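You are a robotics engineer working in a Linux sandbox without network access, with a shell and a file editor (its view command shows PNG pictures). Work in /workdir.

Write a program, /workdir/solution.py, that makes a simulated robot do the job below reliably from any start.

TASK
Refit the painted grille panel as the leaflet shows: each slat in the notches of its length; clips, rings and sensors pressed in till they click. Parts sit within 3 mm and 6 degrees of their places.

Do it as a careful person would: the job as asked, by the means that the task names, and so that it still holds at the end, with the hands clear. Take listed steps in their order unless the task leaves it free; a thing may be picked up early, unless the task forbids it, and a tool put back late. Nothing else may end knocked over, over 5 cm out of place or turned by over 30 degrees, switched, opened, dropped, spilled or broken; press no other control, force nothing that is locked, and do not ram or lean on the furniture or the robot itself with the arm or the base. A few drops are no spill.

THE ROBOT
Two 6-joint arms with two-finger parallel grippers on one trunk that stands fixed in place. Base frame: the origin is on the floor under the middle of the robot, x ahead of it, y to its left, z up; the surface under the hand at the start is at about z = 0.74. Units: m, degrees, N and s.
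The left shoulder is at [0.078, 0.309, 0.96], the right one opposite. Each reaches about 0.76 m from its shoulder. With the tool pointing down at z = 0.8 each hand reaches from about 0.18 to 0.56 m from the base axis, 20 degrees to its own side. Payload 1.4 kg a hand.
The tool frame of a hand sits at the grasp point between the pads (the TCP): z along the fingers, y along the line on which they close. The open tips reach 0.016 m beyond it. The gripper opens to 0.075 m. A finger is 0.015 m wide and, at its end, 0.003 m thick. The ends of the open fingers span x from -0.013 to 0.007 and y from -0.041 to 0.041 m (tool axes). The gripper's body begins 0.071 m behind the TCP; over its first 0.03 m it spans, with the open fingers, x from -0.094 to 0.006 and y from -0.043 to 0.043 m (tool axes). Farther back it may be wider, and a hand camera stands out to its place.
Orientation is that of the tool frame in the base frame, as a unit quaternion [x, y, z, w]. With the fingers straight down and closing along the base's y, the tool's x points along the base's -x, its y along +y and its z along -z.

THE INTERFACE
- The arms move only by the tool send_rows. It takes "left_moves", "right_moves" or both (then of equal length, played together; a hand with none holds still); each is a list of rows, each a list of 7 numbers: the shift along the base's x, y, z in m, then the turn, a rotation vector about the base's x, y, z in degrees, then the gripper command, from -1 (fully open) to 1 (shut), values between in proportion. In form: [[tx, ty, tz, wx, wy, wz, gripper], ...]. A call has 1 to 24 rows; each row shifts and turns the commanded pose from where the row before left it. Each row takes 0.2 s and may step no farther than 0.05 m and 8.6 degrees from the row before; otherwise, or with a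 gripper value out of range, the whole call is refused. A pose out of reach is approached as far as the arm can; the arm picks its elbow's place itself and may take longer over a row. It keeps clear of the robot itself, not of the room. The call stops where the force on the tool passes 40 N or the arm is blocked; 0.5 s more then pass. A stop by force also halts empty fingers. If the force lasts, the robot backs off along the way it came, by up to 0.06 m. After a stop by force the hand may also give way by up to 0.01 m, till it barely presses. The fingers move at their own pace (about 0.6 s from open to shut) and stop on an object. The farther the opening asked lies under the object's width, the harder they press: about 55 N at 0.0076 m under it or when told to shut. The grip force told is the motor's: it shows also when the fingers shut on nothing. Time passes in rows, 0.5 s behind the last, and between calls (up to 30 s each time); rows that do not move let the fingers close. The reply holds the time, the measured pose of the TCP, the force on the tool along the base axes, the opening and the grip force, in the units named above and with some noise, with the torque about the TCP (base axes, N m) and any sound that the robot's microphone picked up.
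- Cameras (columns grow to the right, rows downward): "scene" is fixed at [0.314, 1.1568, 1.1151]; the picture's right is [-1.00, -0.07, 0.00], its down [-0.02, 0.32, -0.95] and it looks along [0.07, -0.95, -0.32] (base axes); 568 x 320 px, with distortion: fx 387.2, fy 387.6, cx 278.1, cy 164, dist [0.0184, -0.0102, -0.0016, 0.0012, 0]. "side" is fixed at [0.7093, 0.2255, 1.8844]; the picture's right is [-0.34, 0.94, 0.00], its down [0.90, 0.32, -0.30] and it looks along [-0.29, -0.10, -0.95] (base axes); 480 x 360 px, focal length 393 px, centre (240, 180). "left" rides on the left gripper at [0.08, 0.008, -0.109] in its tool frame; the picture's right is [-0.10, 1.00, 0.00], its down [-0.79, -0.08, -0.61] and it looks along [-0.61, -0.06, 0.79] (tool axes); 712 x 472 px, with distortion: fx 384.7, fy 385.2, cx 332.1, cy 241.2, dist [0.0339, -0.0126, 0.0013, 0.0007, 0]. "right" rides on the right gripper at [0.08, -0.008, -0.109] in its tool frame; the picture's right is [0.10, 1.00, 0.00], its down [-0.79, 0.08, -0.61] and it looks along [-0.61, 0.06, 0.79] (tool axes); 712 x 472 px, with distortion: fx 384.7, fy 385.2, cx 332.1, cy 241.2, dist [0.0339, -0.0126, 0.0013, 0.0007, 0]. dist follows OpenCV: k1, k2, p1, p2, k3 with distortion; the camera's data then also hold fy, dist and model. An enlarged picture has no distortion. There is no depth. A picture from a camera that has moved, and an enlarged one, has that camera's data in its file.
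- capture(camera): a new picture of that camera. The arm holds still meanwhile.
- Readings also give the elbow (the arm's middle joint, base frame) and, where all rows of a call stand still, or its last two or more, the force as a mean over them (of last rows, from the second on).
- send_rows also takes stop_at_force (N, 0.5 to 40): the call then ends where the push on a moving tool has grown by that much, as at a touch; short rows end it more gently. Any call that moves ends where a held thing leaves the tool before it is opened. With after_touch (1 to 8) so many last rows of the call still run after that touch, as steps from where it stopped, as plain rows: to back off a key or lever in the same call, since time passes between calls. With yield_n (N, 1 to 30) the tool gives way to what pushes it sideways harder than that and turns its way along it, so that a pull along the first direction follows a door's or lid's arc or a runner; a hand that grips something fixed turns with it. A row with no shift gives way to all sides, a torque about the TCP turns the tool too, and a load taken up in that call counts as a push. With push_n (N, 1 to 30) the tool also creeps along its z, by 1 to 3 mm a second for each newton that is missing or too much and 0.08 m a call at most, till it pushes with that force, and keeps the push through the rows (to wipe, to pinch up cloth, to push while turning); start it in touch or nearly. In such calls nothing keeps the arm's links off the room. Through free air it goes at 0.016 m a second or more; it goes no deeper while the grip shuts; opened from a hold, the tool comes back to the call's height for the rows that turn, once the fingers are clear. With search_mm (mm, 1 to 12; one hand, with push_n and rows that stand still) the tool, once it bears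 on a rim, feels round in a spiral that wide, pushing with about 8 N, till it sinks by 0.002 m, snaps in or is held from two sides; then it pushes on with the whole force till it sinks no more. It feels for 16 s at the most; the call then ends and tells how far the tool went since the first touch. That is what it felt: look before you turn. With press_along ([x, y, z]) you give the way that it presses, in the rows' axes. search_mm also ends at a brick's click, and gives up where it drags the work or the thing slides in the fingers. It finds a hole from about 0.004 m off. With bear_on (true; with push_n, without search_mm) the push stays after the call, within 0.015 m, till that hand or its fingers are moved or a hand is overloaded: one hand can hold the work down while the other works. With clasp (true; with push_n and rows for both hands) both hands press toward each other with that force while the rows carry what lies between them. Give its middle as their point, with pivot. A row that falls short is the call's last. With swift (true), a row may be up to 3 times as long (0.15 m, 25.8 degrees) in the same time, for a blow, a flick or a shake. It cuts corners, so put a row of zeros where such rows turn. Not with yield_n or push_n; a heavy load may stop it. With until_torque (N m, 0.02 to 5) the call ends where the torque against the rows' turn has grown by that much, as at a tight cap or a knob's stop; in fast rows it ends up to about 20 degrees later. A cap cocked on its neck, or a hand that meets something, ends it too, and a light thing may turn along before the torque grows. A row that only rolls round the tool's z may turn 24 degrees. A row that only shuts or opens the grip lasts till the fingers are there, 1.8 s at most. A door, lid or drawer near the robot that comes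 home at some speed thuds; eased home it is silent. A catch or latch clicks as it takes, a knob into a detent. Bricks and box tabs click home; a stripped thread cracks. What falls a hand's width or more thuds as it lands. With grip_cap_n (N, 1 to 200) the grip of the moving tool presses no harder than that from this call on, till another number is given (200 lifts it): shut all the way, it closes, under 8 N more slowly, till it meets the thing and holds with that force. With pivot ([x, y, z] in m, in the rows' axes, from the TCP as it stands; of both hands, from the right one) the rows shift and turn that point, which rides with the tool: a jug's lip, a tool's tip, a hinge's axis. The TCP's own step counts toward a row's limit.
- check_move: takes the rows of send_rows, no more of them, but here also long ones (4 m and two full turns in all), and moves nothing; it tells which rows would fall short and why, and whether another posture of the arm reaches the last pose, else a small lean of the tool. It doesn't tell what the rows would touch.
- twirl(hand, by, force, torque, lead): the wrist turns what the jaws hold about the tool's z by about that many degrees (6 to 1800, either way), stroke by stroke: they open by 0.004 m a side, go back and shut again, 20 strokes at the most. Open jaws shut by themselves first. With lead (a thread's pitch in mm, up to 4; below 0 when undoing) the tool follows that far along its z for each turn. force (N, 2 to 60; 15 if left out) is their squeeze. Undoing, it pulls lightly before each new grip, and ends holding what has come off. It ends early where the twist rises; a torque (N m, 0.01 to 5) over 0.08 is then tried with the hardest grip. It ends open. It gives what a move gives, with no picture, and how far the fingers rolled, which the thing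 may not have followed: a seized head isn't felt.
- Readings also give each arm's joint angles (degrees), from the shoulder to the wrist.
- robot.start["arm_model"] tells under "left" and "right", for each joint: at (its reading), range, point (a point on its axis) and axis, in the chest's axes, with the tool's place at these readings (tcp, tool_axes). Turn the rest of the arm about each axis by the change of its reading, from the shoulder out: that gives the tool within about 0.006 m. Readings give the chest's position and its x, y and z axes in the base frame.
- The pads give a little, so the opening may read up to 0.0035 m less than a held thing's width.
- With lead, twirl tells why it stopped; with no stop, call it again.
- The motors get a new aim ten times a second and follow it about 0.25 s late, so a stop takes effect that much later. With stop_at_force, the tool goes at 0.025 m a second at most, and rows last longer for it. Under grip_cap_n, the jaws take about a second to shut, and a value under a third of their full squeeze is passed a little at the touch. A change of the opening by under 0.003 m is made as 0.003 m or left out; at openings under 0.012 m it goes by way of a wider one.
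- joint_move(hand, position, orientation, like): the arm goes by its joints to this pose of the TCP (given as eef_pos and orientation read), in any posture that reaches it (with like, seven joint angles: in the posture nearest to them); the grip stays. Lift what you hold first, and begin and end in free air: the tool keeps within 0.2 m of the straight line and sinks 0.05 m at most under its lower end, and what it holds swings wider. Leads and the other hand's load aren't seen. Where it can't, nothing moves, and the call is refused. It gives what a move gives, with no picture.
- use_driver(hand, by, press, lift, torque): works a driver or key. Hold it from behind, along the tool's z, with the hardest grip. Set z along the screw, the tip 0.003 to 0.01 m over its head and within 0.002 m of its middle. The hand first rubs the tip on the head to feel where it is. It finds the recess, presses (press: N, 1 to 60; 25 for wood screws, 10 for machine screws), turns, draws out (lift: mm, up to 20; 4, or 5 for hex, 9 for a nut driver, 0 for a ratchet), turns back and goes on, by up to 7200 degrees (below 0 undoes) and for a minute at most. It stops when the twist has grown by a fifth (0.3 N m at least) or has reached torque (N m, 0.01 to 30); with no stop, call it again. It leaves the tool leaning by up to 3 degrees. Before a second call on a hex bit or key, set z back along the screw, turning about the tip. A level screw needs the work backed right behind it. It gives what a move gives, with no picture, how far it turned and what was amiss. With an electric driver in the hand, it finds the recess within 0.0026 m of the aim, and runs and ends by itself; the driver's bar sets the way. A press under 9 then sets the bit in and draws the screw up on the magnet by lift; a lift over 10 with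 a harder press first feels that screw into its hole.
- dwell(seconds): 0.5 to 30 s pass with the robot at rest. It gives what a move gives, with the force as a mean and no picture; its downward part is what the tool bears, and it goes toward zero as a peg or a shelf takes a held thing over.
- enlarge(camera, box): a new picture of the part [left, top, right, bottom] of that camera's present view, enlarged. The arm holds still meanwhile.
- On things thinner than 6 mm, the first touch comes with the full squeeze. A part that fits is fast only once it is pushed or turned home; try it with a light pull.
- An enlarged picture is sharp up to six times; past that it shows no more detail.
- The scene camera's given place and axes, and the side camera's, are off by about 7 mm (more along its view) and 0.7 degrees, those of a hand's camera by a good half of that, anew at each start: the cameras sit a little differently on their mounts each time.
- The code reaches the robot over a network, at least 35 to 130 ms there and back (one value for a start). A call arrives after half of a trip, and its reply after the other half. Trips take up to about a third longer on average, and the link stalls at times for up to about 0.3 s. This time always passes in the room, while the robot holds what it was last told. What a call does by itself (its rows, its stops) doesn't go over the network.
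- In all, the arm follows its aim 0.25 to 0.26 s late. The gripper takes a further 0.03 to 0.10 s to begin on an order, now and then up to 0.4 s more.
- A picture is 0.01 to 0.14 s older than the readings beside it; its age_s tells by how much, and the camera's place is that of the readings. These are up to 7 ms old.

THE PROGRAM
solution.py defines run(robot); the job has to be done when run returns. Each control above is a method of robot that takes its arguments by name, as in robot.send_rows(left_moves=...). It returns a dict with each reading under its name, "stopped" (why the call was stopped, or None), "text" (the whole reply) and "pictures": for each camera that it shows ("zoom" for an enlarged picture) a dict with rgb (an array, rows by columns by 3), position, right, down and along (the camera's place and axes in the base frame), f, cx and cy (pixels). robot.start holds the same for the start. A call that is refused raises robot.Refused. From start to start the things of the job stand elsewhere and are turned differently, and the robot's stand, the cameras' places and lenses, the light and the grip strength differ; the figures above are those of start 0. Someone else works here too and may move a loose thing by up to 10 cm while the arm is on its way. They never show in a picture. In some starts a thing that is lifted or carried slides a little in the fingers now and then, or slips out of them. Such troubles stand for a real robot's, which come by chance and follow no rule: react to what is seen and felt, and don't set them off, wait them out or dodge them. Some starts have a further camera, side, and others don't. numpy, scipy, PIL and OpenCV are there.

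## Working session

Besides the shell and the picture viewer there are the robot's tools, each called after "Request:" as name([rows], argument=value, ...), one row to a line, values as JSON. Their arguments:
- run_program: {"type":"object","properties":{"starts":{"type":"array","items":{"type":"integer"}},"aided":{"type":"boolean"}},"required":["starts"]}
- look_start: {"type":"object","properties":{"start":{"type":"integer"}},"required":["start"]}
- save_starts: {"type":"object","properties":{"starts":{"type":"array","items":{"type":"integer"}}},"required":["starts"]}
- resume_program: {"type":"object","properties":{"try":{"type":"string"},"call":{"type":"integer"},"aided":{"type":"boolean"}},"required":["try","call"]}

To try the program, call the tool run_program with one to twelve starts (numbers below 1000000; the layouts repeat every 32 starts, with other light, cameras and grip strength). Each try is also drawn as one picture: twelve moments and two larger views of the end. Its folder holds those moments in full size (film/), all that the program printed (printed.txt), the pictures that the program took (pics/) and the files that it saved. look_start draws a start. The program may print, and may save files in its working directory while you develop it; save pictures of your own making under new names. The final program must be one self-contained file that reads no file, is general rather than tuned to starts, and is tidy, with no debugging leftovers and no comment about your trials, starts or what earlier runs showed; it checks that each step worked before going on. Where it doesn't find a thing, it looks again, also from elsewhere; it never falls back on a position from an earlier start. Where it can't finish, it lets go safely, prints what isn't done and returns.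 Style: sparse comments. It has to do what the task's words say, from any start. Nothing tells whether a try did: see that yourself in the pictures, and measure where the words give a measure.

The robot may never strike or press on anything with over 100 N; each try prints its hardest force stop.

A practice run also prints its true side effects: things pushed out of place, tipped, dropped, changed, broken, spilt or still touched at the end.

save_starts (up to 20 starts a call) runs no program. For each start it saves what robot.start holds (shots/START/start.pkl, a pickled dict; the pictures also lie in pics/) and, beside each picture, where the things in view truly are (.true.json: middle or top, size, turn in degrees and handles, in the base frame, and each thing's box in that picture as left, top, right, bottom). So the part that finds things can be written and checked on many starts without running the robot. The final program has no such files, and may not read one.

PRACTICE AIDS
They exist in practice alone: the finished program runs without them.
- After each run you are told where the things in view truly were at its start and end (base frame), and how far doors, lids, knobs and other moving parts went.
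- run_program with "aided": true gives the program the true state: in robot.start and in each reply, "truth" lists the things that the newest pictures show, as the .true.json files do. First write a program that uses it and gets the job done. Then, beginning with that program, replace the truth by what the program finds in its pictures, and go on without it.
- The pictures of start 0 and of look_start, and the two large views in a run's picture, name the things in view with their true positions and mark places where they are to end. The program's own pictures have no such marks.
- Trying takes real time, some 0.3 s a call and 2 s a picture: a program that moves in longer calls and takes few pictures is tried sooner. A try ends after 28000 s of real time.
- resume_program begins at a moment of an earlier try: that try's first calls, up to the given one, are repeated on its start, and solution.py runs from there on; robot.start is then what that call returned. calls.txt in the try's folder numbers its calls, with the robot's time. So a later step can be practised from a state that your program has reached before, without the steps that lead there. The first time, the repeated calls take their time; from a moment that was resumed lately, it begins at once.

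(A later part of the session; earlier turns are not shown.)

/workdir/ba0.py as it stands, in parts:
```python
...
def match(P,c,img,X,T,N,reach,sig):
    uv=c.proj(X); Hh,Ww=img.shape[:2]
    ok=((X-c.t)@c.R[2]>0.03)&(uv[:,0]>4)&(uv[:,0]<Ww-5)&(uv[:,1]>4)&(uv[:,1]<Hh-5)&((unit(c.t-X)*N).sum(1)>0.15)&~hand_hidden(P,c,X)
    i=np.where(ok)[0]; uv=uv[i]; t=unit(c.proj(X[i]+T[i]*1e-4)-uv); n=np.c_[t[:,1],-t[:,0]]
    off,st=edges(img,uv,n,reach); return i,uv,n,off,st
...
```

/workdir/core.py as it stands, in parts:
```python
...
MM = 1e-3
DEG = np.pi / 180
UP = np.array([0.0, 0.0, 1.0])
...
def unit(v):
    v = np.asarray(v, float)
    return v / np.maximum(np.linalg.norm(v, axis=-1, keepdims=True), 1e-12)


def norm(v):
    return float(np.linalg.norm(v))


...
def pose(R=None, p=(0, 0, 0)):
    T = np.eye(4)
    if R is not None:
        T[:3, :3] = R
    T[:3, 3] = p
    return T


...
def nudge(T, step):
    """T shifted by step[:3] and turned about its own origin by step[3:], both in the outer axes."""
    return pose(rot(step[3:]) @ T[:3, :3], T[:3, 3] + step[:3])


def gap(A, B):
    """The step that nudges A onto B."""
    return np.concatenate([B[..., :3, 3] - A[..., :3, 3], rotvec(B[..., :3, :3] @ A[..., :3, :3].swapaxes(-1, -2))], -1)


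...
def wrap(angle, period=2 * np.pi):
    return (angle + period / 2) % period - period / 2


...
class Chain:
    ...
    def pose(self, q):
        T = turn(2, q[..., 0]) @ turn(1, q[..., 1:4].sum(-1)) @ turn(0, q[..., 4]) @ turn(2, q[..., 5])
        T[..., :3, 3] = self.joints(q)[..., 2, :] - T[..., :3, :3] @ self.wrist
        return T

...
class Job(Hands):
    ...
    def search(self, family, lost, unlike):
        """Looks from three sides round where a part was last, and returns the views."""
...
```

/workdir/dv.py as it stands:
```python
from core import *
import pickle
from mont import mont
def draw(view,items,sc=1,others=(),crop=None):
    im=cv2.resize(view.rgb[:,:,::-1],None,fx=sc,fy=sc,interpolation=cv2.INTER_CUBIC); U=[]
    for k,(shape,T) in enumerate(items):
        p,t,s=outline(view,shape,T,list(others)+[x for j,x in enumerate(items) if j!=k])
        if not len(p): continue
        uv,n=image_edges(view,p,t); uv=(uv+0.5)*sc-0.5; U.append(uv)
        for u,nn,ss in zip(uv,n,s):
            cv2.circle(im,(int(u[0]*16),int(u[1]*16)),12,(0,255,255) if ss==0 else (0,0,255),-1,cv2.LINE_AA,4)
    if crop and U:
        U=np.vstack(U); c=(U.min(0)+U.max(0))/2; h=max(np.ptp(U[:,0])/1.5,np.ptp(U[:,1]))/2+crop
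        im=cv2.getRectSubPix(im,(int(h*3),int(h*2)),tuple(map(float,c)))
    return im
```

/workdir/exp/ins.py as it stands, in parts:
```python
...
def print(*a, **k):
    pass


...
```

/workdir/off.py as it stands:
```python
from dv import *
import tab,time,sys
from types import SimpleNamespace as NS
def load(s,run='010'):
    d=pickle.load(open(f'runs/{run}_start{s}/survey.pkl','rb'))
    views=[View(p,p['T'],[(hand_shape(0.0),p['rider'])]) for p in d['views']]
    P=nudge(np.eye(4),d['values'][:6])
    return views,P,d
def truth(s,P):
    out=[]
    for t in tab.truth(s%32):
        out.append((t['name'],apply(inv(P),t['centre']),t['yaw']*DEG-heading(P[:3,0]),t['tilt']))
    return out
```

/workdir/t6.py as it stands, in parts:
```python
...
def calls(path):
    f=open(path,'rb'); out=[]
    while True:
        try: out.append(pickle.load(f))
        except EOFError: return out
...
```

```bash
cd /workdir && sed -n '/def lay_in/,/def sink/p' src_014/i_hands.py; cat t20.py t27.py lg.sh; ls runs/015_start10 | head -30
```

```text
    def lay_in(self, arm, seat):
        """A long part goes in with the end under the camera first, and is then swung till the other end drops."""
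        kind = arm.load.kind
        end = shift(kind.ends[1, 0] + (6 if kind in SLATS else 12.25) * MM)
        short, back = (3, -4) if kind in SLATS else (0, 0)
        entry, turns = kind.entry / MM, np.arange(18) * np.pi / 3

        def posed(target, height=entry + 6, pitch=2.5, along=short, aside=0.0, swing=0.0):
            return target @ end @ shift(along * MM, aside * MM, height * MM) @ spin(swing * DEG) @ turn(1, -pitch * DEG) @ inv(end)

        circling = np.linspace(0.6, 2.4, 18) * [np.sin(turns) * (kind is TRIM), np.cos(turns)]
        first = [(entry + 2,), (entry - 1,), (entry - 3,)] + [(entry - 4 - k / 6, 2.5, short + a, b) for k, (a, b) in enumerate(circling.T)]
        swings = np.linspace(0.7, 1.4, 18) * np.cos(turns) * (1 if kind in SLATS else 1.6)
        lowering = np.linspace((max(entry - 9, -1), 2), (-3, -0.7), 18)
        second = [(entry - 7,), (entry - 7, 2.5, back)] + [(*low, back, 0, swing) for low, swing in zip(lowering, swings)] + [(-3, -0.3, 0), (-4, 0, 0)]
        for _ in range(3):
            target = self.present(arm, seat, posed)
            arm.move(posed(target, entry + 4) @ inv(arm.hold))
            arm.settle(posed(target, entry + 2) @ inv(arm.hold), 0.7 * MM, tries=3)
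            poses = [posed(target, *stance) @ inv(arm.hold) for stance in first + second]
            stopped = arm.trace(poses)
            height = gap(target @ inv(arm.hold), arm.tool)[2]
            note("HEIGHT", kind.name, round(height / MM, 1), (gap(target, arm.load.T) / UNITS).round(1), arm.force)
            tell(self, arm.load)  # dev
            if not stopped:
                arm.trace([poses[-1], raised(arm.tool, -1 * MM)])
                if height < 4 * MM:
                    return
            arm.withdraw(raised(arm.tool, kind.entry + 8 * MM - height))
        arm.failures.append(arm.tool)
        raise Trouble(f"a {kind.name} won't go in")

    def sink(self, arm, goal, heights):
from t6 import *
np.set_printoptions(suppress=True,linewidth=220,precision=2)
run,name,lo,hi,end=sys.argv[1],sys.argv[2],*map(int,sys.argv[3:6])
C=calls(f'runs/{run}/calls.pkl')
def things(n):
    t=C[n][2].get('truth'); t=t['things'] if isinstance(t,dict) else t
    return [x for x in t if x['name']==name]
side=[k for k in C[end][1] if k.endswith('_moves')][0][:-6]
tcp=np.array(C[end][2][side+'_eef_pos'])
fin=min(things(end),key=lambda t:norm(np.array(t['centre'])-tcp)); print(fin)
c=np.array(fin['centre'])
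for n in range(lo,hi+1):
    nm,k,r=C[n]
    if nm!='send_rows' or side+'_moves' not in k: continue
    t=min(things(n),key=lambda t:norm(np.array(t['centre'])-c))
    print(n,len(k[side+'_moves']),((np.array(t['centre'])-c)/MM).round(1),t['tilt'],'read',((np.array(r[side+'_eef_pos'])-tcp)/MM).round(1),'F',r[side+'_contact_force'],'M',r[side+'_torque'])
# outcome of each lay_in attempt
import re,sys
for run in sys.argv[1:]:
    L=open(f'runs/{run}/log.txt').read().split('\n'); out=[]; bias=''
    for i,l in enumerate(L):
        if 'BIAS' in l: m=re.search(r'BIAS \[(.*)\] \((-?\d+)',l); bias=[round(float(x),1) for x in m[1].split()]; tilt=m[2]
        m=re.match(r'\[(\d+).*HEIGHT (.*slat|side trim) (\S+) ',l)
        if m:
            t=re.search(r'z (\S+) tilt (\S+)',L[i+1]); z=round(float(t[1])*1000)-(771 if 'slat' in m[2] else 778)
            s=[x for x in L[i+1:i+6] if 'SITS' in x]
            v=re.findall(r'\d+\.?\d*',s[0].split('SITS')[1].replace('float64','')) if s else None
            good=z<=1 and int(t[2])<=1
            if v:
                v=list(map(float,v)); b=v[3:6] if v[3]>v[0]+.06 else v[:3]; verdict=b[0]*v[6]>.4 and b[2]<(5 if 'slat' in m[2] else 3)
            else: verdict=None
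            out.append((m[2][-4:],good,verdict))
            if not good or not verdict: print(run[4:],m[1],m[2][-4:],'tilt',tilt,'bias',bias,'H',m[3],'z',z,'t',t[2],'GOOD' if good else 'BAD',v)
    print(run,{k:(sum(g for n,g,_ in out if n==k),sum(n==k for n,_,_ in out)) for k in ('slat','trim')})
#!/bin/bash
# lg.sh run from to [pattern to drop]
awk -v a=$2 -v b=$3 '{ if (match($0,/^\[[0-9]+/)) n=substr($0,2,RLENGTH-1)+0; if (n>=a && n<=b) print }' runs/$1/log.txt | grep -v -E "${4:-travel|locate|paint}" | sed -E 's/np.float64//g; s/array//g; s/ +/ /g; s/\[ /[/g; s/ \]/]/g; s/\. /.0 /g' | cut -c1-${W:-200}
calls.pkl
calls.txt
film
film.png
hold112.pkl
hold114.pkl
hold127.pkl
hold151.pkl
hold153.pkl
hold166.pkl
hold179.pkl
hold192.pkl
hold206.pkl
hold219.pkl
hold233.pkl
hold246.pkl
hold260.pkl
hold273.pkl
hold302.pkl
hold304.pkl
hold318.pkl
hold330.pkl
hold342.pkl
hold356.pkl
hold368.pkl
hold404.pkl
hold406.pkl
hold419.pkl
hold430.pkl
hold443.pkl
```

```bash
cd /workdir && cat t6.py | head -20; cat > t28.py <<'E'
# slat attempts with raw truth
from t6 import *
import re
np.set_printoptions(suppress=True,linewidth=220,precision=1)
for run in sys.argv[1:]:
    C=calls(f'runs/{run}/calls.pkl')
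    L=open(f'runs/{run}/log.txt').read().split('\n')
    def things(n,name):
        t=C[n][2].get('truth'); t=t['things'] if isinstance(t,dict) else t
        return [x for x in t if x['name']==name]
    rows=[]
    for i,l in enumerate(L):
        if 'BIAS' in l: m=re.search(r'BIAS \[(.*)\] \((-?\d+), (-?\d+), (-?\d+)',l); bias=np.array([float(x) for x in m[1].split()]); tilt=m[2]; hd=m[4]
        m=re.match(r'\[(\d+).*HEIGHT (.*slat) (\S+) ',l)
        if m:
            n=int(m[1]); name=m[2]
            side=[k for k in C[n][1] if k.endswith('_moves')][0][:-6]
            k=n
            while sum(len(C[j][1].get(side+'_moves',[])) for j in range(k,n+1))<90: k-=1
            rows.append((n,k,name,side,tilt,hd,bias,m[3]))
    final={}
    for n,k,name,side,tilt,hd,bias,H in rows:
        t=things(n,name)
        if t and t[0]['centre'][2]<0.7716 and t[0]['tilt']==0: final[name]=t[0]
    for n,k,name,side,tilt,hd,bias,H in rows:
        if name not in final: continue
        f=final[name]; c=np.array(f['centre']); tcp=np.array(C[n][2][side+'_eef_pos'])
        a=np.radians(f['yaw']); u=np.array([np.cos(a),np.sin(a),0]); 
        if u@(tcp-c)>0: u=-u   # u: towards the far end
        v=np.cross([0,0,1],u); M=np.array([u,v,[0,0,1]])
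        s=''
        for j in range(k-1,n+1):
            t=things(j,name)
            if not t: s+=' -'; continue
            t=t[0]; d=M@(np.array(t['centre'])-c)/MM
            s+=' |%3.0f%3.0f%3.0f t%d y%+.0f'%(*d,t['tilt'],wrap(t['yaw']-f['yaw'],180))
        print(n,name[:-5][:6].ljust(6),side[0],tilt,bias,'H',H,s, 'w%.1f'%(C[n][2][side+'_gripper_width']*1000))
E
python3 t28.py 015_start10 015_start34
```

```text
from core import *
import pickle,sys
def calls(path):
    f=open(path,'rb'); out=[]
    while True:
        try: out.append(pickle.load(f))
        except EOFError: return out
if __name__=='__main__':
  np.set_printoptions(suppress=True,linewidth=200,precision=2)
  for s in (0,1):
    C=calls(f'runs/010_start{s}/calls.pkl'); st=C[0][2]
    chest=frame(st["chest axes"],st["chest position"])
    side='left'; ch=Chain(st['arm_model'][side],chest)
    if s==0: print(ch.limits/DEG, ch.links, ch.wrist)
    rd=lambda r: pose(Rotation.from_quat(r[side+'_orientation']).as_matrix(),r[side+'_eef_pos'])
    cmd=rd(st)
    for name,k,r in C[1:]:
        if name=='send_rows' and side+'_moves' in k:
            qs=[ch.angles(cmd)[0]]
            for row in k[side+'_moves']:
312 shorte l 0 [-2.5  1.2 -0.8] H 6.7  |  2  3 19 t4 y-1 |  1  4 16 t4 y-1 | -1  5 10 t1 y-1 | -1  5 10 t1 y-1 | -1  5 10 t1 y-1 w9.4
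324 shorte l 0 [0. 0. 0.] H -2.3  |  1  2 22 t5 y+0 |  0  1 12 t5 y+0 | -1  1  7 t4 y-1 |  0  1  2 t1 y-1 |  0  1  0 t1 y-1 w9.4
336 shorte l 0 [ 2.5 -0.6  1.4] H 4.2  |  2  2 23 t4 y+0 |  3  3 16 t4 y-1 | -1  4 11 t2 y+0 | -1  5 10 t1 y+0 | -1  5 10 t1 y+0 w9.4
350 shorte l 0 [0. 0. 0.] H 5.2  |  2  1 20 t5 y-1 |  1  2 17 t4 y-1 | -1  3 10 t1 y-1 | -1  3 10 t1 y-1 | -1  3 10 t2 y-1 w9.4
362 shorte l 0 [0. 0. 0.] H 5.3  |  1  2 22 t5 y-1 |  0  3 17 t4 y-1 | -1  3 10 t1 y-1 | -1  4 10 t1 y-1 | -1  4 10 t1 y-1 w9.4
376 shorte l 0 [0. 0. 0.] H 4.6  |  0  1 19 t4 y-1 |  1  2 16 t4 y-1 | -1  4 10 t1 y-1 | -1  4 10 t1 y-1 | -1  4 10 t1 y-1 w9.4
414 short  l -12 [ 0.1 -0.5 -0.7] H -0.6  |  6  0 18 t4 y+0 |  5  0 11 t4 y+0 |  0  0  5 t3 y+0 |  0  0  0 t0 y+0 |  0 -1  0 t0 y+0 w9.4
425 short  l -12 [ 0.7 -0.5  0.5] H -1.6  |  3  0 22 t5 y+0 |  3  0 12 t5 y+0 |  0 -1  6 t3 y+0 |  0 -2  5 t3 y-1 |  0  0  1 t1 y-1 w9.4
438 short  l -12 [0. 0. 0.] H -0.5  |  3  1 20 t6 y+0 |  3  1 11 t6 y+0 | -0  1  9 t5 y+0 |  0  0  4 t2 y+0 |  0  0  2 t1 y+0 w9.4
451 short  l -12 [-2.4 -0.8  1.1] H 4.2  | -1  1 22 t6 y-1 | -1 -2 18 t4 y+0 |-18 -3 10 t1 y-1 |-18 -3  6 t3 y-1 |-16 -3  6 t3 y-1 w9.4
464 short  l -12 [0. 0. 0.] H -1.6  |  1 -1 23 t5 y+0 |  2  1 12 t5 y+0 |  0  0  7 t4 y+0 |  0  0  2 t1 y+0 |  0  0  0 t0 y+0 w9.4
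475 short  l -12 [0. 0. 0.] H -2.4  |  3  1 22 t5 y+0 |  2  1 10 t5 y+0 | -0  1  7 t4 y+0 | -0  1  2 t1 y+0 |  0  0  0 t0 y+0 w9.4
504 shorte l 0 [ 0.7 -0.7 -1.1] H 0.4  |  5 -0 19 t5 y-1 |  6 -0 11 t5 y+0 |  1 -0  5 t3 y-1 |  0  0  0 t1 y-1 |  1 -0  0 t1 y+0 w9.4
517 shorte l 0 [-2.5 -0.8 -0.4] H -1.2  | -1  0 18 t4 y+0 |  0  1 10 t5 y+0 | -1  0  7 t4 y-1 |  0  0  1 t1 y-1 |  0  0  0 t1 y-1 w9.4
529 shorte l 0 [1.  1.  0.8] H 5.2  |  2  2 20 t4 y+0 |  2  3 15 t3 y-1 | -1  3 10 t1 y-1 | -1  3 10 t1 y-1 | -1  3 10 t1 y-1 w9.4
543 shorte l 0 [0. 0. 0.] H -1.9  |  2  1 20 t5 y+0 |  2  1 12 t5 y+0 | -1  0  7 t4 y-1 |  0  0  2 t1 y+0 |  0  0  0 t0 y+0 w9.4
557 shorte l 0 [0. 0. 0.] H -1.8  |  2  1 19 t5 y-1 |  1 -0 11 t5 y-1 | -1  0  8 t4 y-1 |  0  0  3 t2 y-1 |  0  0  0 t1 y-1 w9.4
68 short  l 0 [-3.5  1.1 -0.8] H -0.3  |  2  1 19 t5 y+1 |  2  1  8 t4 y+1 | -0  1  3 t2 y+1 |  0  0  0 t0 y+1 |  0  0  0 t0 y+1 w9.3
82 short  l 0 [ 1.1 -0.   0.9] H -3.0  |  3 -2 23 t4 y+0 |  3 -1 12 t4 y+0 |  0 -1  6 t3 y+1 |  0  0  1 t1 y+1 |  0  0  0 t0 y+1 w9.3
93 short  l 0 [2.7 1.2 0.1] H -2.3  |  5  1 22 t4 y+0 |  3  0 13 t4 y+1 | -0  1  6 t3 y+1 | -0  1  2 t1 y+1 |  0  0  0 t0 y+1 w9.3
106 short  l 0 [0. 0. 0.] H -2.1  |  2  0 21 t4 y+0 |  2 -1 10 t4 y+0 |  0  0  6 t3 y+1 | -0  1  2 t1 y+1 |  0  0  0 t0 y+0 w9.3
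119 short  l 0 [0. 0. 0.] H -1.0  |  2  0 24 t4 y+0 |  2  0 13 t4 y+0 |  0  0  8 t4 y+0 |  0  0  3 t2 y+1 |  0  0  1 t1 y+1 w9.3
148 longes l 0 [3.2 1.2 0.5] H -0.6  |  6  1 21 t4 y+0 |  5  1 10 t4 y+0 |  0  1  5 t3 y+0 |  0  1  0 t0 y+0 |  1 -0  0 t0 y+0 w9.3
161 longes l 0 [ 1.8 -1.   1.1] H -1.8  |  4 -0 22 t5 y+0 |  4  1 12 t4 y+0 |  0  0  7 t3 y+0 |  0  1  0 t0 y+0 |  0  0  0 t0 y+0 w9.3
175 longes l 0 [ 3.5  1.2 -1.2] H 0.9  |  5  2 18 t5 y+0 |  6  1  9 t5 y+0 |  0  1  5 t3 y+0 |  0  1  0 t1 y-1 |  1  1  0 t1 y+0 w9.3
186 longes l 0 [0. 0. 0.] H -0.2  |  3  1 21 t5 y+0 |  2 -0 10 t5 y+0 |  0  1  6 t3 y+0 |  0  0  0 t1 y+0 |  0  0  0 t1 y+0 w9.3
215 shorte l 0 [-0.8  1.3 -1.2] H -0.2  |  4  2 18 t4 y+0 |  4  1  7 t4 y+0 | -0  1  4 t2 y+0 | -0  1  0 t0 y+0 | -0  1  0 t0 y+0 w9.3
226 shorte l 0 [-1.3  0.5  0.4] H -1.8  |  2  2 20 t4 y+0 |  2  1  8 t3 y+0 | -0  1  4 t2 y+0 | -0  1  0 t0 y-1 | -0  1  0 t0 y-1 w9.3
238 shorte l 0 [-1.5  0.7 -1.5] H -0.5  |  1  2 18 t4 y-1 | -0  1  6 t4 y+0 | -0  1  3 t1 y+0 | -0  1  0 t0 y-1 | -0  1  0 t0 y-1 w9.3
252 shorte l 0 [0. 0. 0.] H -1.6  |  2  0 19 t4 y-1 |  2  0  9 t4 y-1 |  0  0  5 t3 y+0 |  0  0  0 t0 y+0 |  0  0  0 t0 y+0 w9.3
283 long   l 0 [ 2.5  0.2 -1.4] H -0.4  |  2  1 18 t5 y-1 |  2  1  9 t5 y+0 | -4  0  5 t2 y+0 | -4  0  0 t0 y+0 | -4  0  0 t0 y+0 w9.6
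295 long   l 0 [0. 0. 0.] H -1.9  | -2  1 22 t5 y-1 | -2  0 10 t5 y-1 | -4  0  8 t4 y-1 | -4  1  2 t1 y+0 | -4  0  0 t1 y+0 w9.6
309 long   l 0 [ 1.1 -0.3  0.3] H -3.8  | -2  1 21 t4 y-1 | -1  0 10 t4 y-1 | -4 -1  6 t3 y-1 | -4  0  1 t1 y+0 | -4  0  0 t0 y+0 w9.6
323 long   l 0 [-0.2 -0.6 -0.3] H -1.6  | -3  0 21 t4 y-1 | -3 -1 11 t4 y-1 | -4 -1  7 t4 y-1 | -4  0  2 t1 y+0 | -4  0  0 t0 y+0 w9.6
334 long   l 0 [0. 0. 0.] H 0.3  | -2  0 21 t4 y-1 | -2  0 10 t4 y-1 | -4  0  7 t3 y-1 | -4 -1  5 t3 y-1 | -4 -1  5 t3 y-1 w9.3
379 long   l 0 [ 0.3 -1.  -0. ] H 0.2  |  6 -2 19 t5 y-1 |  6 -1  9 t5 y-1 |  1 -1  5 t3 y-1 |  0  0  0 t0 y-1 |  0  0  0 t0 y-1 w9.3
391 long   l 0 [0. 0. 0.] H 2.8  |  2 -1 19 t5 y-1 |  2 -1 12 t5 y-1 | -0 -2  8 t4 y-1 | -0 -2  5 t3 y-1 | -0 -1  5 t3 y-1 w9.3
404 long   l 0 [ 3.1 -1.4  0.3] H 0.3  |  7 -1 22 t7 y+0 |  7 -2 13 t7 y-1 | -0 -2  9 t5 y-1 |  0  0  2 t1 y+0 |  0  0  0 t0 y+0 w9.3
417 long   l 0 [ 3.1 -0.3 -0.5] H 0.2  |  5 -1 19 t5 y+0 |  6 -0 10 t5 y+0 | -0 -1  6 t3 y-1 | -0 -1  0 t1 y-1 |  0  0  0 t0 y+0 w9.3
429 long   l 0 [0. 0. 0.] H 7.5  |  3 -1 20 t5 y+0 |  3  1 16 t3 y+0 | -1  2 10 t1 y+0 | -1  2 10 t1 y+0 | -1  2 10 t1 y+0 w9.3
442 long   l 0 [0. 0. 0.] H -0.1  |  3 -1 21 t6 y+0 |  2 -1 11 t6 y+0 | -0 -1  8 t4 y-1 |  0  0  2 t1 y+0 |  0  0  0 t1 y+0 w9.3
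454 long   l 0 [0. 0. 0.] H 1.7  |  2 -1 20 t4 y+0 |  2 -1 10 t4 y-1 | -0 -1  7 t4 y-1 | -0 -2  5 t3 y-1 | -0 -1  5 t3 y-1 w9.3
467 long   l 0 [0. 0. 0.] H -0.6  |  2 -0 22 t6 y+0 |  4 -1 12 t6 y+0 | -1 -1 10 t5 y-1 |  0  0  3 t2 y-1 | -0 -1  0 t1 y-1 w9.3
```

```bash
cd /workdir && cat > t29.py <<'E'
# slat attempts: read minus commanded, in the tool's level frame (along, aside, up, roll, pitch, yaw)
from t6 import *
import re
np.set_printoptions(suppress=True,linewidth=220,precision=1)
for run in sys.argv[2:]:
    C=calls(f'runs/{run}/calls.pkl')
    L=open(f'runs/{run}/log.txt').read().split('\n')
    for i,l in enumerate(L):
        m=re.match(r'\[(\d+).*HEIGHT (.*slat) (\S+) (\[.*?\])',l)
        if not m: continue
        n=int(m[1]); t=re.search(r'z (\S+) tilt (\S+)',L[i+1]); z=round(float(t[1])*1000)-771
        if not eval(sys.argv[1]): continue
        side=[k for k in C[n][1] if k.endswith('_moves')][0][:-6]
        rd=lambda r: pose(Rotation.from_quat(r[side+'_orientation']).as_matrix(),r[side+'_eef_pos'])
        k=n
        while sum(len(C[j][1].get(side+'_moves',[])) for j in range(k,n+1))<90: k-=1
        cmd=rd(C[k-1][2]); v=cmd[:3,1]*(1,1,0); v=unit(v); u=np.cross(v,UP); M=np.array([u,v,UP])
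        s=''
        for j in range(k,n+1):
            for row in C[j][1][side+'_moves']: cmd=nudge(cmd,np.r_[row[:3],np.array(row[3:6])*DEG])
            g=gap(cmd,rd(C[j][2])); g=np.r_[M@g[:3]/MM,M@g[3:]/DEG]
            s+=' |%4.1f %4.1f %4.1f r%4.1f p%4.1f y%4.1f'%tuple(g)
        print(n,'z%2d'%z,s)
E
python3 t29.py "n<480" 015_start10; python3 t29.py "n>320 and n<470" 015_start34
```

```text
79 z 0  |-0.1 -1.4  0.0 r-0.5 p 0.2 y 0.2 | 3.7 -1.5  1.6 r-0.6 p-0.4 y-0.2 | 4.2 -2.0  1.7 r-0.4 p-0.5 y 0.1 |-1.6 -1.7  2.8 r-0.3 p 0.3 y 0.2
91 z 0  |-0.3 -0.8 -0.8 r 0.2 p 0.0 y 0.0 | 7.3  0.1  1.6 r 0.4 p-0.4 y-0.1 | 6.9 -0.6  1.1 r 0.4 p-0.6 y-0.1 | 2.1 -1.8  2.2 r 0.0 p 0.4 y-0.1
107 z 7  |-3.7 -2.0  5.3 r-0.7 p 1.6 y 0.1 |-5.9 -1.8  7.8 r-0.8 p 2.1 y-0.1 |-5.1 -2.3  8.6 r-1.3 p 2.3 y 0.2 |-6.5 -1.2  8.9 r-0.9 p 2.3 y 0.2
122 z 2  | 0.0  0.1  1.0 r 0.0 p 0.2 y-0.2 | 4.9 -0.0  2.9 r-0.1 p-0.3 y-0.1 | 6.0 -0.4  2.1 r-0.3 p-0.6 y 0.2 | 0.7 -1.1  3.4 r-0.4 p-0.0 y 0.2
133 z 1  |-1.0 -0.1 -0.9 r-0.2 p 0.1 y 0.4 | 6.3  0.1  1.6 r 0.0 p-0.8 y 0.5 | 6.7 -0.8  1.0 r-0.3 p-0.5 y 0.3 | 2.0 -2.0  1.0 r-0.5 p 0.2 y 0.4
161 z 5  |-0.4  0.2  0.6 r-0.0 p 0.2 y 0.2 | 2.7 -0.4  4.4 r 0.3 p-0.4 y 0.0 | 3.4 -0.1  5.8 r-0.0 p-1.6 y 0.3 |-2.2 -0.7  6.4 r-0.1 p 0.5 y 0.1
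174 z 2  |-1.4 -0.2  2.3 r 0.2 p 0.0 y 0.0 | 6.3 -0.4  6.9 r 0.3 p-1.4 y 0.1 | 4.0 -0.6  6.2 r 0.3 p-0.6 y-0.2 |-1.8 -0.8  5.2 r 0.5 p 1.1 y-0.4
187 z 2  | 0.3  0.3  0.2 r-0.1 p 0.1 y-0.0 | 5.4 -0.3  4.6 r-0.1 p-0.9 y-0.2 | 5.2 -0.1  4.5 r-0.1 p-0.5 y-0.3 |-0.6  0.1  4.7 r 0.0 p 0.7 y-0.4
200 z10  |-1.9  0.6  5.7 r 0.1 p 1.1 y-0.0 | 2.5  1.7  6.2 r 0.1 p-0.2 y-0.5 | 4.8  1.4  8.9 r 0.1 p-1.5 y-0.5 |-1.4  1.1  9.8 r 0.3 p 0.5 y-0.3
214 z10  |-0.2  1.3  4.0 r 0.4 p 0.6 y-0.2 | 5.2  2.7  5.6 r 0.6 p-0.6 y-0.3 | 7.2  1.9  8.5 r 0.6 p-2.3 y-0.4 | 1.0  1.6  9.0 r 0.5 p-0.1 y-0.5
227 z10  |-1.8  0.2  4.6 r 0.5 p 0.5 y-0.2 | 5.6  1.3  6.9 r 0.1 p-2.2 y-0.2 | 6.5  0.9  9.4 r 0.4 p-2.4 y-0.2 |-0.2  0.8 10.2 r 0.1 p-0.3 y-0.1
241 z 0  |-1.0  0.3  1.3 r-0.0 p 0.0 y 0.2 | 4.6  0.3  3.5 r-0.1 p-1.3 y-0.1 | 4.7 -0.2  3.5 r 0.4 p-1.2 y-0.0 | 0.9 -0.2  4.2 r-0.2 p-0.3 y-0.4
254 z10  |-0.7 -0.0  4.5 r 0.4 p 0.7 y-0.2 | 7.7  1.1  7.4 r 0.5 p-2.4 y-0.0 | 7.5  1.2  9.8 r 0.4 p-2.5 y 0.1 | 1.3  0.7 10.6 r 0.3 p-0.2 y 0.0
267 z10  |-1.1  1.5  4.0 r 0.3 p 0.6 y-0.1 | 7.1  1.9  7.4 r 0.3 p-2.2 y-0.4 | 7.6  1.4  9.5 r 0.4 p-2.4 y-0.3 | 2.0  1.1 10.3 r 0.3 p-0.5 y-0.4
281 z 0  |-0.2 -1.0  0.0 r-0.1 p 0.2 y-0.2 | 6.9 -0.4  3.1 r-0.2 p-1.4 y-0.1 | 6.4 -0.4  3.0 r-0.1 p-1.3 y-0.2 | 0.7 -1.1  2.8 r-0.5 p-0.1 y-0.1
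312 z10  |-1.4  0.6  4.7 r 0.6 p 0.6 y-0.1 | 7.3  1.9  6.5 r 0.6 p-2.9 y 0.2 | 5.9  1.5  8.8 r 0.8 p-2.2 y 0.1 |-0.4  1.7  9.8 r 0.6 p 0.1 y 0.1
324 z 0  |-0.8 -1.4 -0.7 r 0.0 p-0.2 y 0.0 | 7.7 -1.0  1.4 r-0.2 p-2.1 y-0.3 | 7.4 -0.7  1.1 r-0.1 p-1.8 y-0.2 | 1.2 -1.0  1.0 r 0.2 p-0.3 y-0.1
336 z10  |-0.8  1.9  2.3 r 0.7 p 0.4 y 0.3 | 3.8  2.7  4.7 r 1.3 p-0.6 y 0.3 | 4.7  2.8  6.5 r 0.7 p-1.7 y 0.4 |-1.6  2.3  7.6 r 0.9 p 0.3 y 0.3
350 z10  |-0.8  0.2  4.3 r 0.5 p 1.0 y-0.3 | 6.5  1.3  5.7 r 0.8 p-1.7 y-0.2 | 6.0  1.3  8.3 r 0.6 p-1.8 y 0.1 |-0.5  1.2  9.5 r 0.8 p 0.4 y-0.1
362 z10  |-1.3  0.6  3.2 r 0.3 p 0.7 y-0.2 | 6.6  1.2  4.7 r 0.3 p-1.6 y-0.5 | 6.4  1.6  7.5 r 0.1 p-2.2 y-0.3 |-0.0  1.1  8.2 r 0.2 p-0.1 y-0.2
376 z10  |-0.7  1.2  4.2 r 0.7 p 0.6 y-0.2 | 7.2  2.8  6.3 r 0.5 p-2.1 y 0.0 | 6.4  2.5  8.3 r 0.3 p-1.8 y-0.0 | 0.3  2.4  9.5 r 0.4 p 0.1 y 0.0
414 z 0  | 0.0  0.4  1.6 r 0.0 p-0.0 y 0.2 | 4.1  1.2  2.6 r 0.0 p-1.2 y-0.1 | 3.2  1.3  3.1 r-0.3 p-1.0 y-0.2 |-0.8 -0.5  4.0 r-0.2 p 0.2 y 0.3
425 z 1  | 0.1 -0.2 -0.4 r 0.2 p-0.1 y-0.2 | 5.4  0.6  0.8 r 0.2 p-1.3 y-0.3 | 5.2  0.3  2.5 r 0.0 p-2.0 y-0.6 |-1.1  1.0  2.1 r 0.0 p 0.8 y-0.3
438 z 2  |-0.5 -0.2  0.1 r-0.1 p 0.1 y 0.0 | 5.1  0.8  4.5 r 0.2 p-1.0 y-0.3 | 5.0  0.6  4.4 r-0.4 p-0.8 y-0.1 |-0.8 -0.3  4.7 r-0.0 p 0.4 y-0.1
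451 z 6  |-1.9 -1.7  5.3 r-0.3 p 1.0 y-0.0 |-5.9 -3.5  6.8 r-0.6 p 1.9 y-0.4 |-6.5 -3.1  8.1 r-0.6 p 2.0 y-0.4 |-8.9 -3.4  8.4 r-0.9 p 2.7 y-0.1
464 z 0  | 1.2  1.1 -1.1 r 0.3 p-0.1 y 0.1 | 7.5  1.8  0.7 r 0.3 p-1.7 y 0.3 | 6.8  2.2  0.9 r 0.3 p-1.3 y 0.2 | 0.9  1.3  0.8 r 0.1 p 0.0 y 0.1
475 z 0  |-0.6  0.2 -1.9 r 0.0 p-0.0 y 0.2 | 6.2  0.6  1.1 r 0.4 p-1.3 y-0.1 | 6.0  0.8  1.5 r 0.1 p-1.3 y 0.1 |-0.1 -0.1  1.4 r-0.1 p 0.2 y-0.1
323 z 0  | 0.3 -1.1 -1.0 r 0.1 p-0.1 y-0.2 | 7.2 -0.7  1.6 r 0.3 p-1.7 y 0.1 | 6.5 -0.1  1.8 r 0.5 p-1.7 y 0.5 | 0.6 -0.5  2.2 r 0.5 p-0.4 y 0.6
334 z 5  |-0.1 -0.5 -2.0 r 0.3 p 0.0 y 0.0 | 6.3  0.5  1.2 r 0.2 p-1.7 y-0.3 | 6.5  0.4  2.9 r-0.1 p-2.7 y-0.3 |-0.2  0.2  3.5 r-0.0 p-0.3 y-0.1
379 z 0  |-0.4  1.3 -0.9 r 0.1 p 0.2 y-0.2 | 3.7  1.3  2.7 r 0.3 p-0.5 y-0.1 | 2.3  1.7  3.0 r 0.3 p-0.5 y 0.1 |-2.2  1.5  3.8 r 0.4 p 0.2 y 0.0
391 z 5  | 1.7 -0.0  1.3 r 0.2 p 0.1 y 0.0 | 6.2 -0.7  3.7 r 0.2 p-1.5 y-0.2 | 6.1 -0.3  4.8 r 0.3 p-2.3 y-0.0 |-0.2 -0.1  6.2 r 0.1 p-0.3 y-0.0
404 z 0  |-0.5  0.1  0.1 r 0.3 p-0.1 y-0.2 | 2.3  0.2  3.6 r 0.2 p-0.5 y-0.5 | 0.9  1.0  2.7 r 0.4 p-0.5 y-0.2 |-4.1  0.7  3.5 r 0.5 p 0.8 y-0.4
417 z 0  | 0.2  1.0 -0.7 r 0.4 p-0.1 y 0.0 | 2.9  0.8  2.9 r 0.1 p-0.8 y-0.2 | 2.5  0.7  2.8 r 0.5 p-0.9 y-0.1 |-1.5  1.2  3.9 r 0.2 p 0.1 y-0.0
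429 z10  |-0.2  1.1  5.6 r 0.5 p 1.0 y-0.1 | 5.7  1.3  7.9 r 0.4 p-1.4 y 0.0 | 4.6  1.3 10.0 r 0.4 p-1.4 y 0.0 |-1.2  1.5 10.9 r 0.5 p 1.0 y-0.0
442 z 0  |-0.2  0.6 -0.9 r 0.0 p-0.0 y 0.0 | 5.3  0.4  3.0 r 0.3 p-0.9 y 0.0 | 5.0  1.0  2.9 r 0.3 p-1.1 y 0.3 |-0.6  0.9  3.5 r 0.5 p-0.0 y 0.1
454 z 5  | 0.2 -0.2 -0.4 r 0.0 p-0.0 y-0.2 | 6.3 -0.3  2.4 r-0.3 p-1.7 y-0.4 | 5.6 -0.5  3.5 r-0.3 p-2.7 y-0.3 |-0.8 -0.4  4.9 r-0.5 p-0.5 y-0.2
467 z 0  | 1.0 -0.7 -1.3 r 0.2 p-0.2 y 0.2 | 5.2 -0.4  3.0 r 0.5 p-1.3 y-0.1 | 4.7 -0.0  2.9 r 0.2 p-1.2 y-0.2 |-0.7 -0.2  2.5 r 0.2 p 0.4 y-0.3
```

```bash
cd /workdir && cat > t30.py <<'E'
# trim attempts with raw truth (bad ones)
from t6 import *
import re
np.set_printoptions(suppress=True,linewidth=220,precision=1)
for run in sys.argv[1:]:
    C=calls(f'runs/{run}/calls.pkl')
    L=open(f'runs/{run}/log.txt').read().split('\n')
    def things(n,name,at):
        t=C[n][2].get('truth'); t=t['things'] if isinstance(t,dict) else t
        return [x for x in t if x['name']==name and norm(np.array(x['centre'])-at)<0.07]
    rows=[]
    for i,l in enumerate(L):
        if 'BIAS' in l: m=re.search(r'BIAS \[(.*)\] \((-?\d+), (-?\d+), (-?\d+)',l); bias=np.array([float(x) for x in m[1].split()]); tilt=m[2]; hd=m[4]
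        m=re.match(r'\[(\d+).*HEIGHT (side trim) (\S+) ',l)
        if m:
            n=int(m[1]); name=m[2]
            side=[k for k in C[n][1] if k.endswith('_moves')][0][:-6]
            k=n
            while sum(len(C[j][1].get(side+'_moves',[])) for j in range(k,n+1))<70: k-=1
            rows.append((n,k,name,side,tilt,hd,bias,m[3],np.array(C[n][2][side+'_eef_pos'])))
    for n,k,name,side,tilt,hd,bias,H,tcp in rows:
        fs=[t for r in rows for t in things(r[0],name,tcp) if t['centre'][2]<0.7785 and t['tilt']==0]
        now=things(n,name,tcp)
        if not fs or not now or now[0]['centre'][2]<0.7795: continue
        f=fs[-1]; c=np.array(f['centre'])
        a=np.radians(f['yaw']+90); u=np.array([np.cos(a),np.sin(a),0]); 
        R=Rotation.from_quat(C[n][2][side+'_orientation']).as_matrix()
        if u@R[:,0]>0: u=-u
        v=np.cross([0,0,1],u); M=np.array([u,v,[0,0,1]])
        s=''
        for j in range(k-1,n+1):
            t=things(j,name,tcp)
            if not t: s+=' -'; continue
            t=t[0]; d=M@(np.array(t['centre'])-c)/MM
            s+=' |%3.0f%3.0f%3.0f t%d y%+.0f'%(*d,t['tilt'],wrap(t['yaw']-f['yaw'],180))
        print(run[9:],n,side[0],tilt,bias,'H',H,s)
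E
python3 t30.py 015_start{34,35,39,10,11}
```

```text
34 548 l 30 [-0.2 -1.7  0.5] H 4.3  |-10 -2 17 t9 y+0 | -5 -2 16 t9 y+0 | -3 -2  8 t2 y+0 |  3 -3  8 t1 y+0
34 623 r 55 [-1.9 -1.   0.1] H 4.7  | -7 -1 19 t9 y-1 | -2  1 16 t10 y-1 | -4  1  9 t3 y-1 | -2  1  8 t2 y-1
34 635 r 55 [0. 0. 0.] H 3.5  | -7  1 19 t9 y-1 | -1  4 18 t10 y-1 |  1  3 13 t4 y-2 |  0  2  8 t1 y-1
34 671 r 55 [-1.3  1.7  0.2] H 3.9  | -7  1 18 t9 y+0 | -3  4 17 t10 y+0 | -2  4  9 t3 y-1 | -1  3  8 t2 y-1
34 709 r 56 [-1.2  1.7 -0.9] H 5.4  | -5  3 19 t9 y+0 | -2  4 17 t10 y+0 |  0  3 10 t3 y-1 |  1  2  7 t1 y-1
35 545 l 30 [-2.2 -0.8  1. ] H 3.4  | -7 -1 18 t9 y+1 | -2 -1 15 t9 y+0 |  1 -2  9 t2 y+0 |  4 -4  7 t0 y+0
35 669 r 50 [-0.   1.3 -0.5] H 5.5  | -6  4 18 t9 y+1 |  4  8 19 t10 y+0 |  4  6 10 t3 y+0 |  4  6  8 t2 y+0
39 824 l 30 [ 0.3 -1.5  0.7] H 8.6  | -7 -1 18 t9 y+0 |  1 -3 13 t6 y+0 |  9 -2 12 t0 y+0 | 13 -3 12 t1 y+1
```

```bash
cd /workdir && for s in 34 35 39 10 11; do echo == $s; grep -E "TROUBLE|FAILED" runs/015_start$s/log.txt | awk '{k=$0; sub(/^\[[0-9]+ [0-9]+s\] /,"",k); if (k==p) {c++} else {if (p!="") print first, (c>1? "x" c:""); first=$0; c=1; p=k}} END {print first, (c>1? "x" c:"")}' | cut -c1-120 | head -24; done
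```

```text
== 34
[344 715s] TROUBLE a long slat isn't in its seat 
[353 740s] TROUBLE a longest slat isn't where it was 
[841 1694s] TROUBLE a push clip isn't where it was 
== 35
[621 1280s] TROUBLE a side trim isn't where it was 
[827 1655s] TROUBLE a push clip can't be reached as planned 
== 39
[120 241s] TROUBLE a shortest slat isn't where it was 
[481 1034s] TROUBLE a short slat isn't in its seat 
[576 1244s] TROUBLE a longest slat isn't where it was 
[585 1267s] TROUBLE a shortest slat isn't where it was 
[592 1281s] TROUBLE a shortest slat lies where it can't be taken x3
[612 1352s] TROUBLE a long slat isn't where it was x2
[662 1464s] TROUBLE a longest slat isn't where it was 
[672 1498s] TROUBLE a long slat isn't where it was x3
[732 1645s] TROUBLE a longest slat isn't where it was 
[742 1679s] TROUBLE a shortest slat isn't where it was 
[748 1691s] TROUBLE a shortest slat lies where it can't be taken x6
[779 1804s] FAILED a slat can't be found or fitted 
[986 2226s] TROUBLE a push clip can't be reached as planned 
[1006 2262s] TROUBLE a push clip isn't where it was 
[1086 2393s] TROUBLE a push clip wasn't gripped 
[1095 2418s] TROUBLE a push clip isn't where it was x3
[1262 2699s] TROUBLE a push clip wasn't gripped 
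[1276 2723s] TROUBLE a push clip can't be put in place with this hold 
[1281 2730s] TROUBLE a push clip was put back 
[1301 2770s] TROUBLE a push clip can't be put in place with this hold 
[1306 2777s] TROUBLE a push clip was put back 
[1322 2812s] TROUBLE a push clip can't be put in place with this hold 
[1327 2821s] TROUBLE a push clip was put back 
[1344 2859s] TROUBLE a push clip can't be put in place with this hold 
== 10
[380 770s] TROUBLE a shortest slat won't go in 
[385 779s] TROUBLE a shortest slat was put back 
[869 1710s] TROUBLE a push clip lies where it can't be taken x20
[1019 2162s] FAILED a push clip can't be found or fitted 
== 11
[651 1395s] TROUBLE a short slat isn't in its seat 
[660 1423s] TROUBLE a shortest slat isn't where it was 
[668 1447s] TROUBLE a longest slat isn't where it was 
[676 1469s] TROUBLE a long slat isn't where it was 
[688 1507s] TROUBLE a short slat isn't where it was 
[753 1650s] TROUBLE a short slat won't go in 
[759 1659s] TROUBLE a short slat was put back 
[1104 2307s] TROUBLE a push clip can't be reached as planned 
```

```bash
cd /workdir && W=230 ./lg.sh 015_start39 0 50 "travel|locate|paint" | head -50; W=230 ./lg.sh 015_start39 108 135 | head -40; cat sh.py | head -30; cat t5.py
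```

```text
[0 0s] fingers left 0.86 [3.1 0.5 -6.1]
[1 1s] fingers right 0.94 [0.3 2.7 -0.4]
[50 85s] stock [('longest s', 0.82, -124, 129), ('shortest ', 0.82, -183, -138), ('long slat', 0.82, -222, -126), ('short sla', 0.8, -182, 147), ('side trim', 0.81, -145, -339), ('side trim', 0.8, -184, 372), ('push clip', 0.92, 1
[110 226s] HEIGHT longest slat -0.0 [0.9 -1.9 0.5 -0.5 -0.4 0.] [5.2 -2.5 3.1]
[110 226s] truth-est [4.0 -12.8 0.4] z 0.771 tilt 1 est 0.5 yaw -1.8
[112 227s] SITS longest slat [(0.7, 31, (1.5)), (0.74, 32, (2.6))] 1.0 [True]
[112 227s] truth-est [4.9 -14.6 1.8] z 0.772 tilt 1 est 0.2 yaw -1.7
[118 238s] SITS longest slat [(0.67, 176, (2.0)), (0.66, 176, (2.0))] 1.0 [True, True]
[118 238s] truth-est [5.1 -15.1 1.2] z 0.771 tilt 0 est 0.2 yaw -1.7
[120 241s] identify [('shortest slat', (0.37), (1.0)), ('long slat', (0.33), (1.0)), ('short slat', (0.01), (1.0))]
[120 241s] TROUBLE a shortest slat isn't where it was
[120 241s] truth-est [1.1 -9.6 0.3] z 0.751 tilt 0 est 0.3 yaw -1.3
[126 251s] found [('long slat', False, 0.8, (0.8, 1.0, 127), [-222.0, -127.0, -19.0], 0), ('short sla', False, 0.42, (0.45, 0.94, 135), [-196.0, -133.0, -19.0], 0), ('shortest ', False, 0.42, (0.6, 0.7, 132), [-184.0, -139.0, -19.
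[126 251s] stock [('long slat', 0.82, -222, -126), ('short sla', 0.8, -182, 147), ('short sla', 0.42, -196, -133), ('side trim', 0.81, -145, -339), ('side trim', 0.8, -184, 372), ('push clip', 0.92, 133, -184), ('push clip', 0.87,
# sh.py run out cols sc names... : overlays of kept fits
from dv import *
import sys
K={k.name:k for k in KINDS}
run,out,cols,w=sys.argv[1],sys.argv[2],int(sys.argv[3]),int(sys.argv[4]); ims=[]
for n in sys.argv[5:]:
    n,*opt=n.split(':'); opt=''.join(opt)
    p,name,T=pickle.load(open(f'runs/{run}/{n}.pkl','rb'))[:3]; v=unpack(p)
    items=[(K[name].shape,T)]+([(PANEL,np.eye(4))] if 'p' in opt else [])
    if 'n' in opt: im=v.rgb[:,:,::-1].copy()
    else: im=draw(v,items,3 if 'c' in opt else 2,others=[] if 'p' in opt else [(PANEL,np.eye(4))],crop=60 if 'c' in opt else None)
    if 'g' in opt: im=(255*(im/255.)**0.6).astype(np.uint8)
    im=np.ascontiguousarray(im); cv2.putText(im,n,(4,int(im.shape[1]/30)),0,im.shape[1]/900,(0,255,0),2); ims.append(im)
mont(ims,out,cols,w)
from off import *
def align(parts,tr):
    A=[];B=[]
    for p in parts:
        k=min(range(16),key=lambda k:norm(tr[k][1]-p.middle))
        if p.score>0.6 and norm(tr[k][1]-p.middle)<0.025 and p.kind not in SLATS: A.append(tr[k][1][:2]);B.append(p.middle[:2])
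    A=np.array(A);B=np.array(B); a=A-A.mean(0); b=B-B.mean(0)
    ang=np.arctan2((a[:,0]*b[:,1]-a[:,1]*b[:,0]).sum(),(a*b).sum())
    return shift(*B.mean(0))@spin(ang)@shift(*-A.mean(0))
if __name__=='__main__':
  for s in map(int,sys.argv[1:]):
    views,P,d=load(s); t=time.time()
    g=[v.table_grey() for v in views]; grey=np.median([x for x in g if x])
    for v,x in zip(views,g): v.grey=x or grey
    L=find_leaflet(views[5]); fx=[(PANEL,np.eye(4)),(STAND,inv(P)),(LEAFLET,L)]
    c=apply(inv(P),[(0.15,-.53,0),(0.15,.8,0),(.8,-.53,0),(.8,.8,0)])[:,:2]
    E=Evidence(views,c.min(0),c.max(0),TABLE,fx); t1=time.time()-t
    B=E.blocks(); parts=find_parts(views,E,FAMILIES,fx+B); tr=truth(s,P)
    M=align(parts,tr); tr=[(a,apply(M,b),c,d) for a,b,c,d in tr]
    print('start',s,'blocks',len(B),'t',round(t1,1),round(time.time()-t,1),'align',(M[:2,3]/MM).round(),round(heading(M[:3,0])/DEG,1))
    used=set()
    for p in parts:
        k=min(range(16),key=lambda k:norm(tr[k][1]-p.middle)); e=(p.middle-tr[k][1])/MM
        ok=norm(e)<8 and tr[k][0]==p.kind.name
        if ok: used.add(k)
        if (not ok and p.score>0.45) or ok and (p.score<0.62 or norm(e)>4): print('  ','ok ' if ok else 'BAD',p.kind.name,round(p.score,2),p.dev,round(p.sight,2),'rough',round(p.rough,2),'view',p.view,(p.middle/MM).round(),e.round(1) if norm(e)<30 else '',tr[k][0] if norm(e)<30 and not ok else '')
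    print('   missed',[(tr[k][0],(tr[k][1]/MM).round()) for k in range(16) if k not in used])
    im=np.dstack([E.maps[2,8],E.maps[2,:8].max(0),E.maps[2,11]//2+E.maps[4,10]//2])[66:-66,66:-66].copy()
    cv2.imwrite(f'tmp/ev{s}.png',im[::-1,::-1])
```

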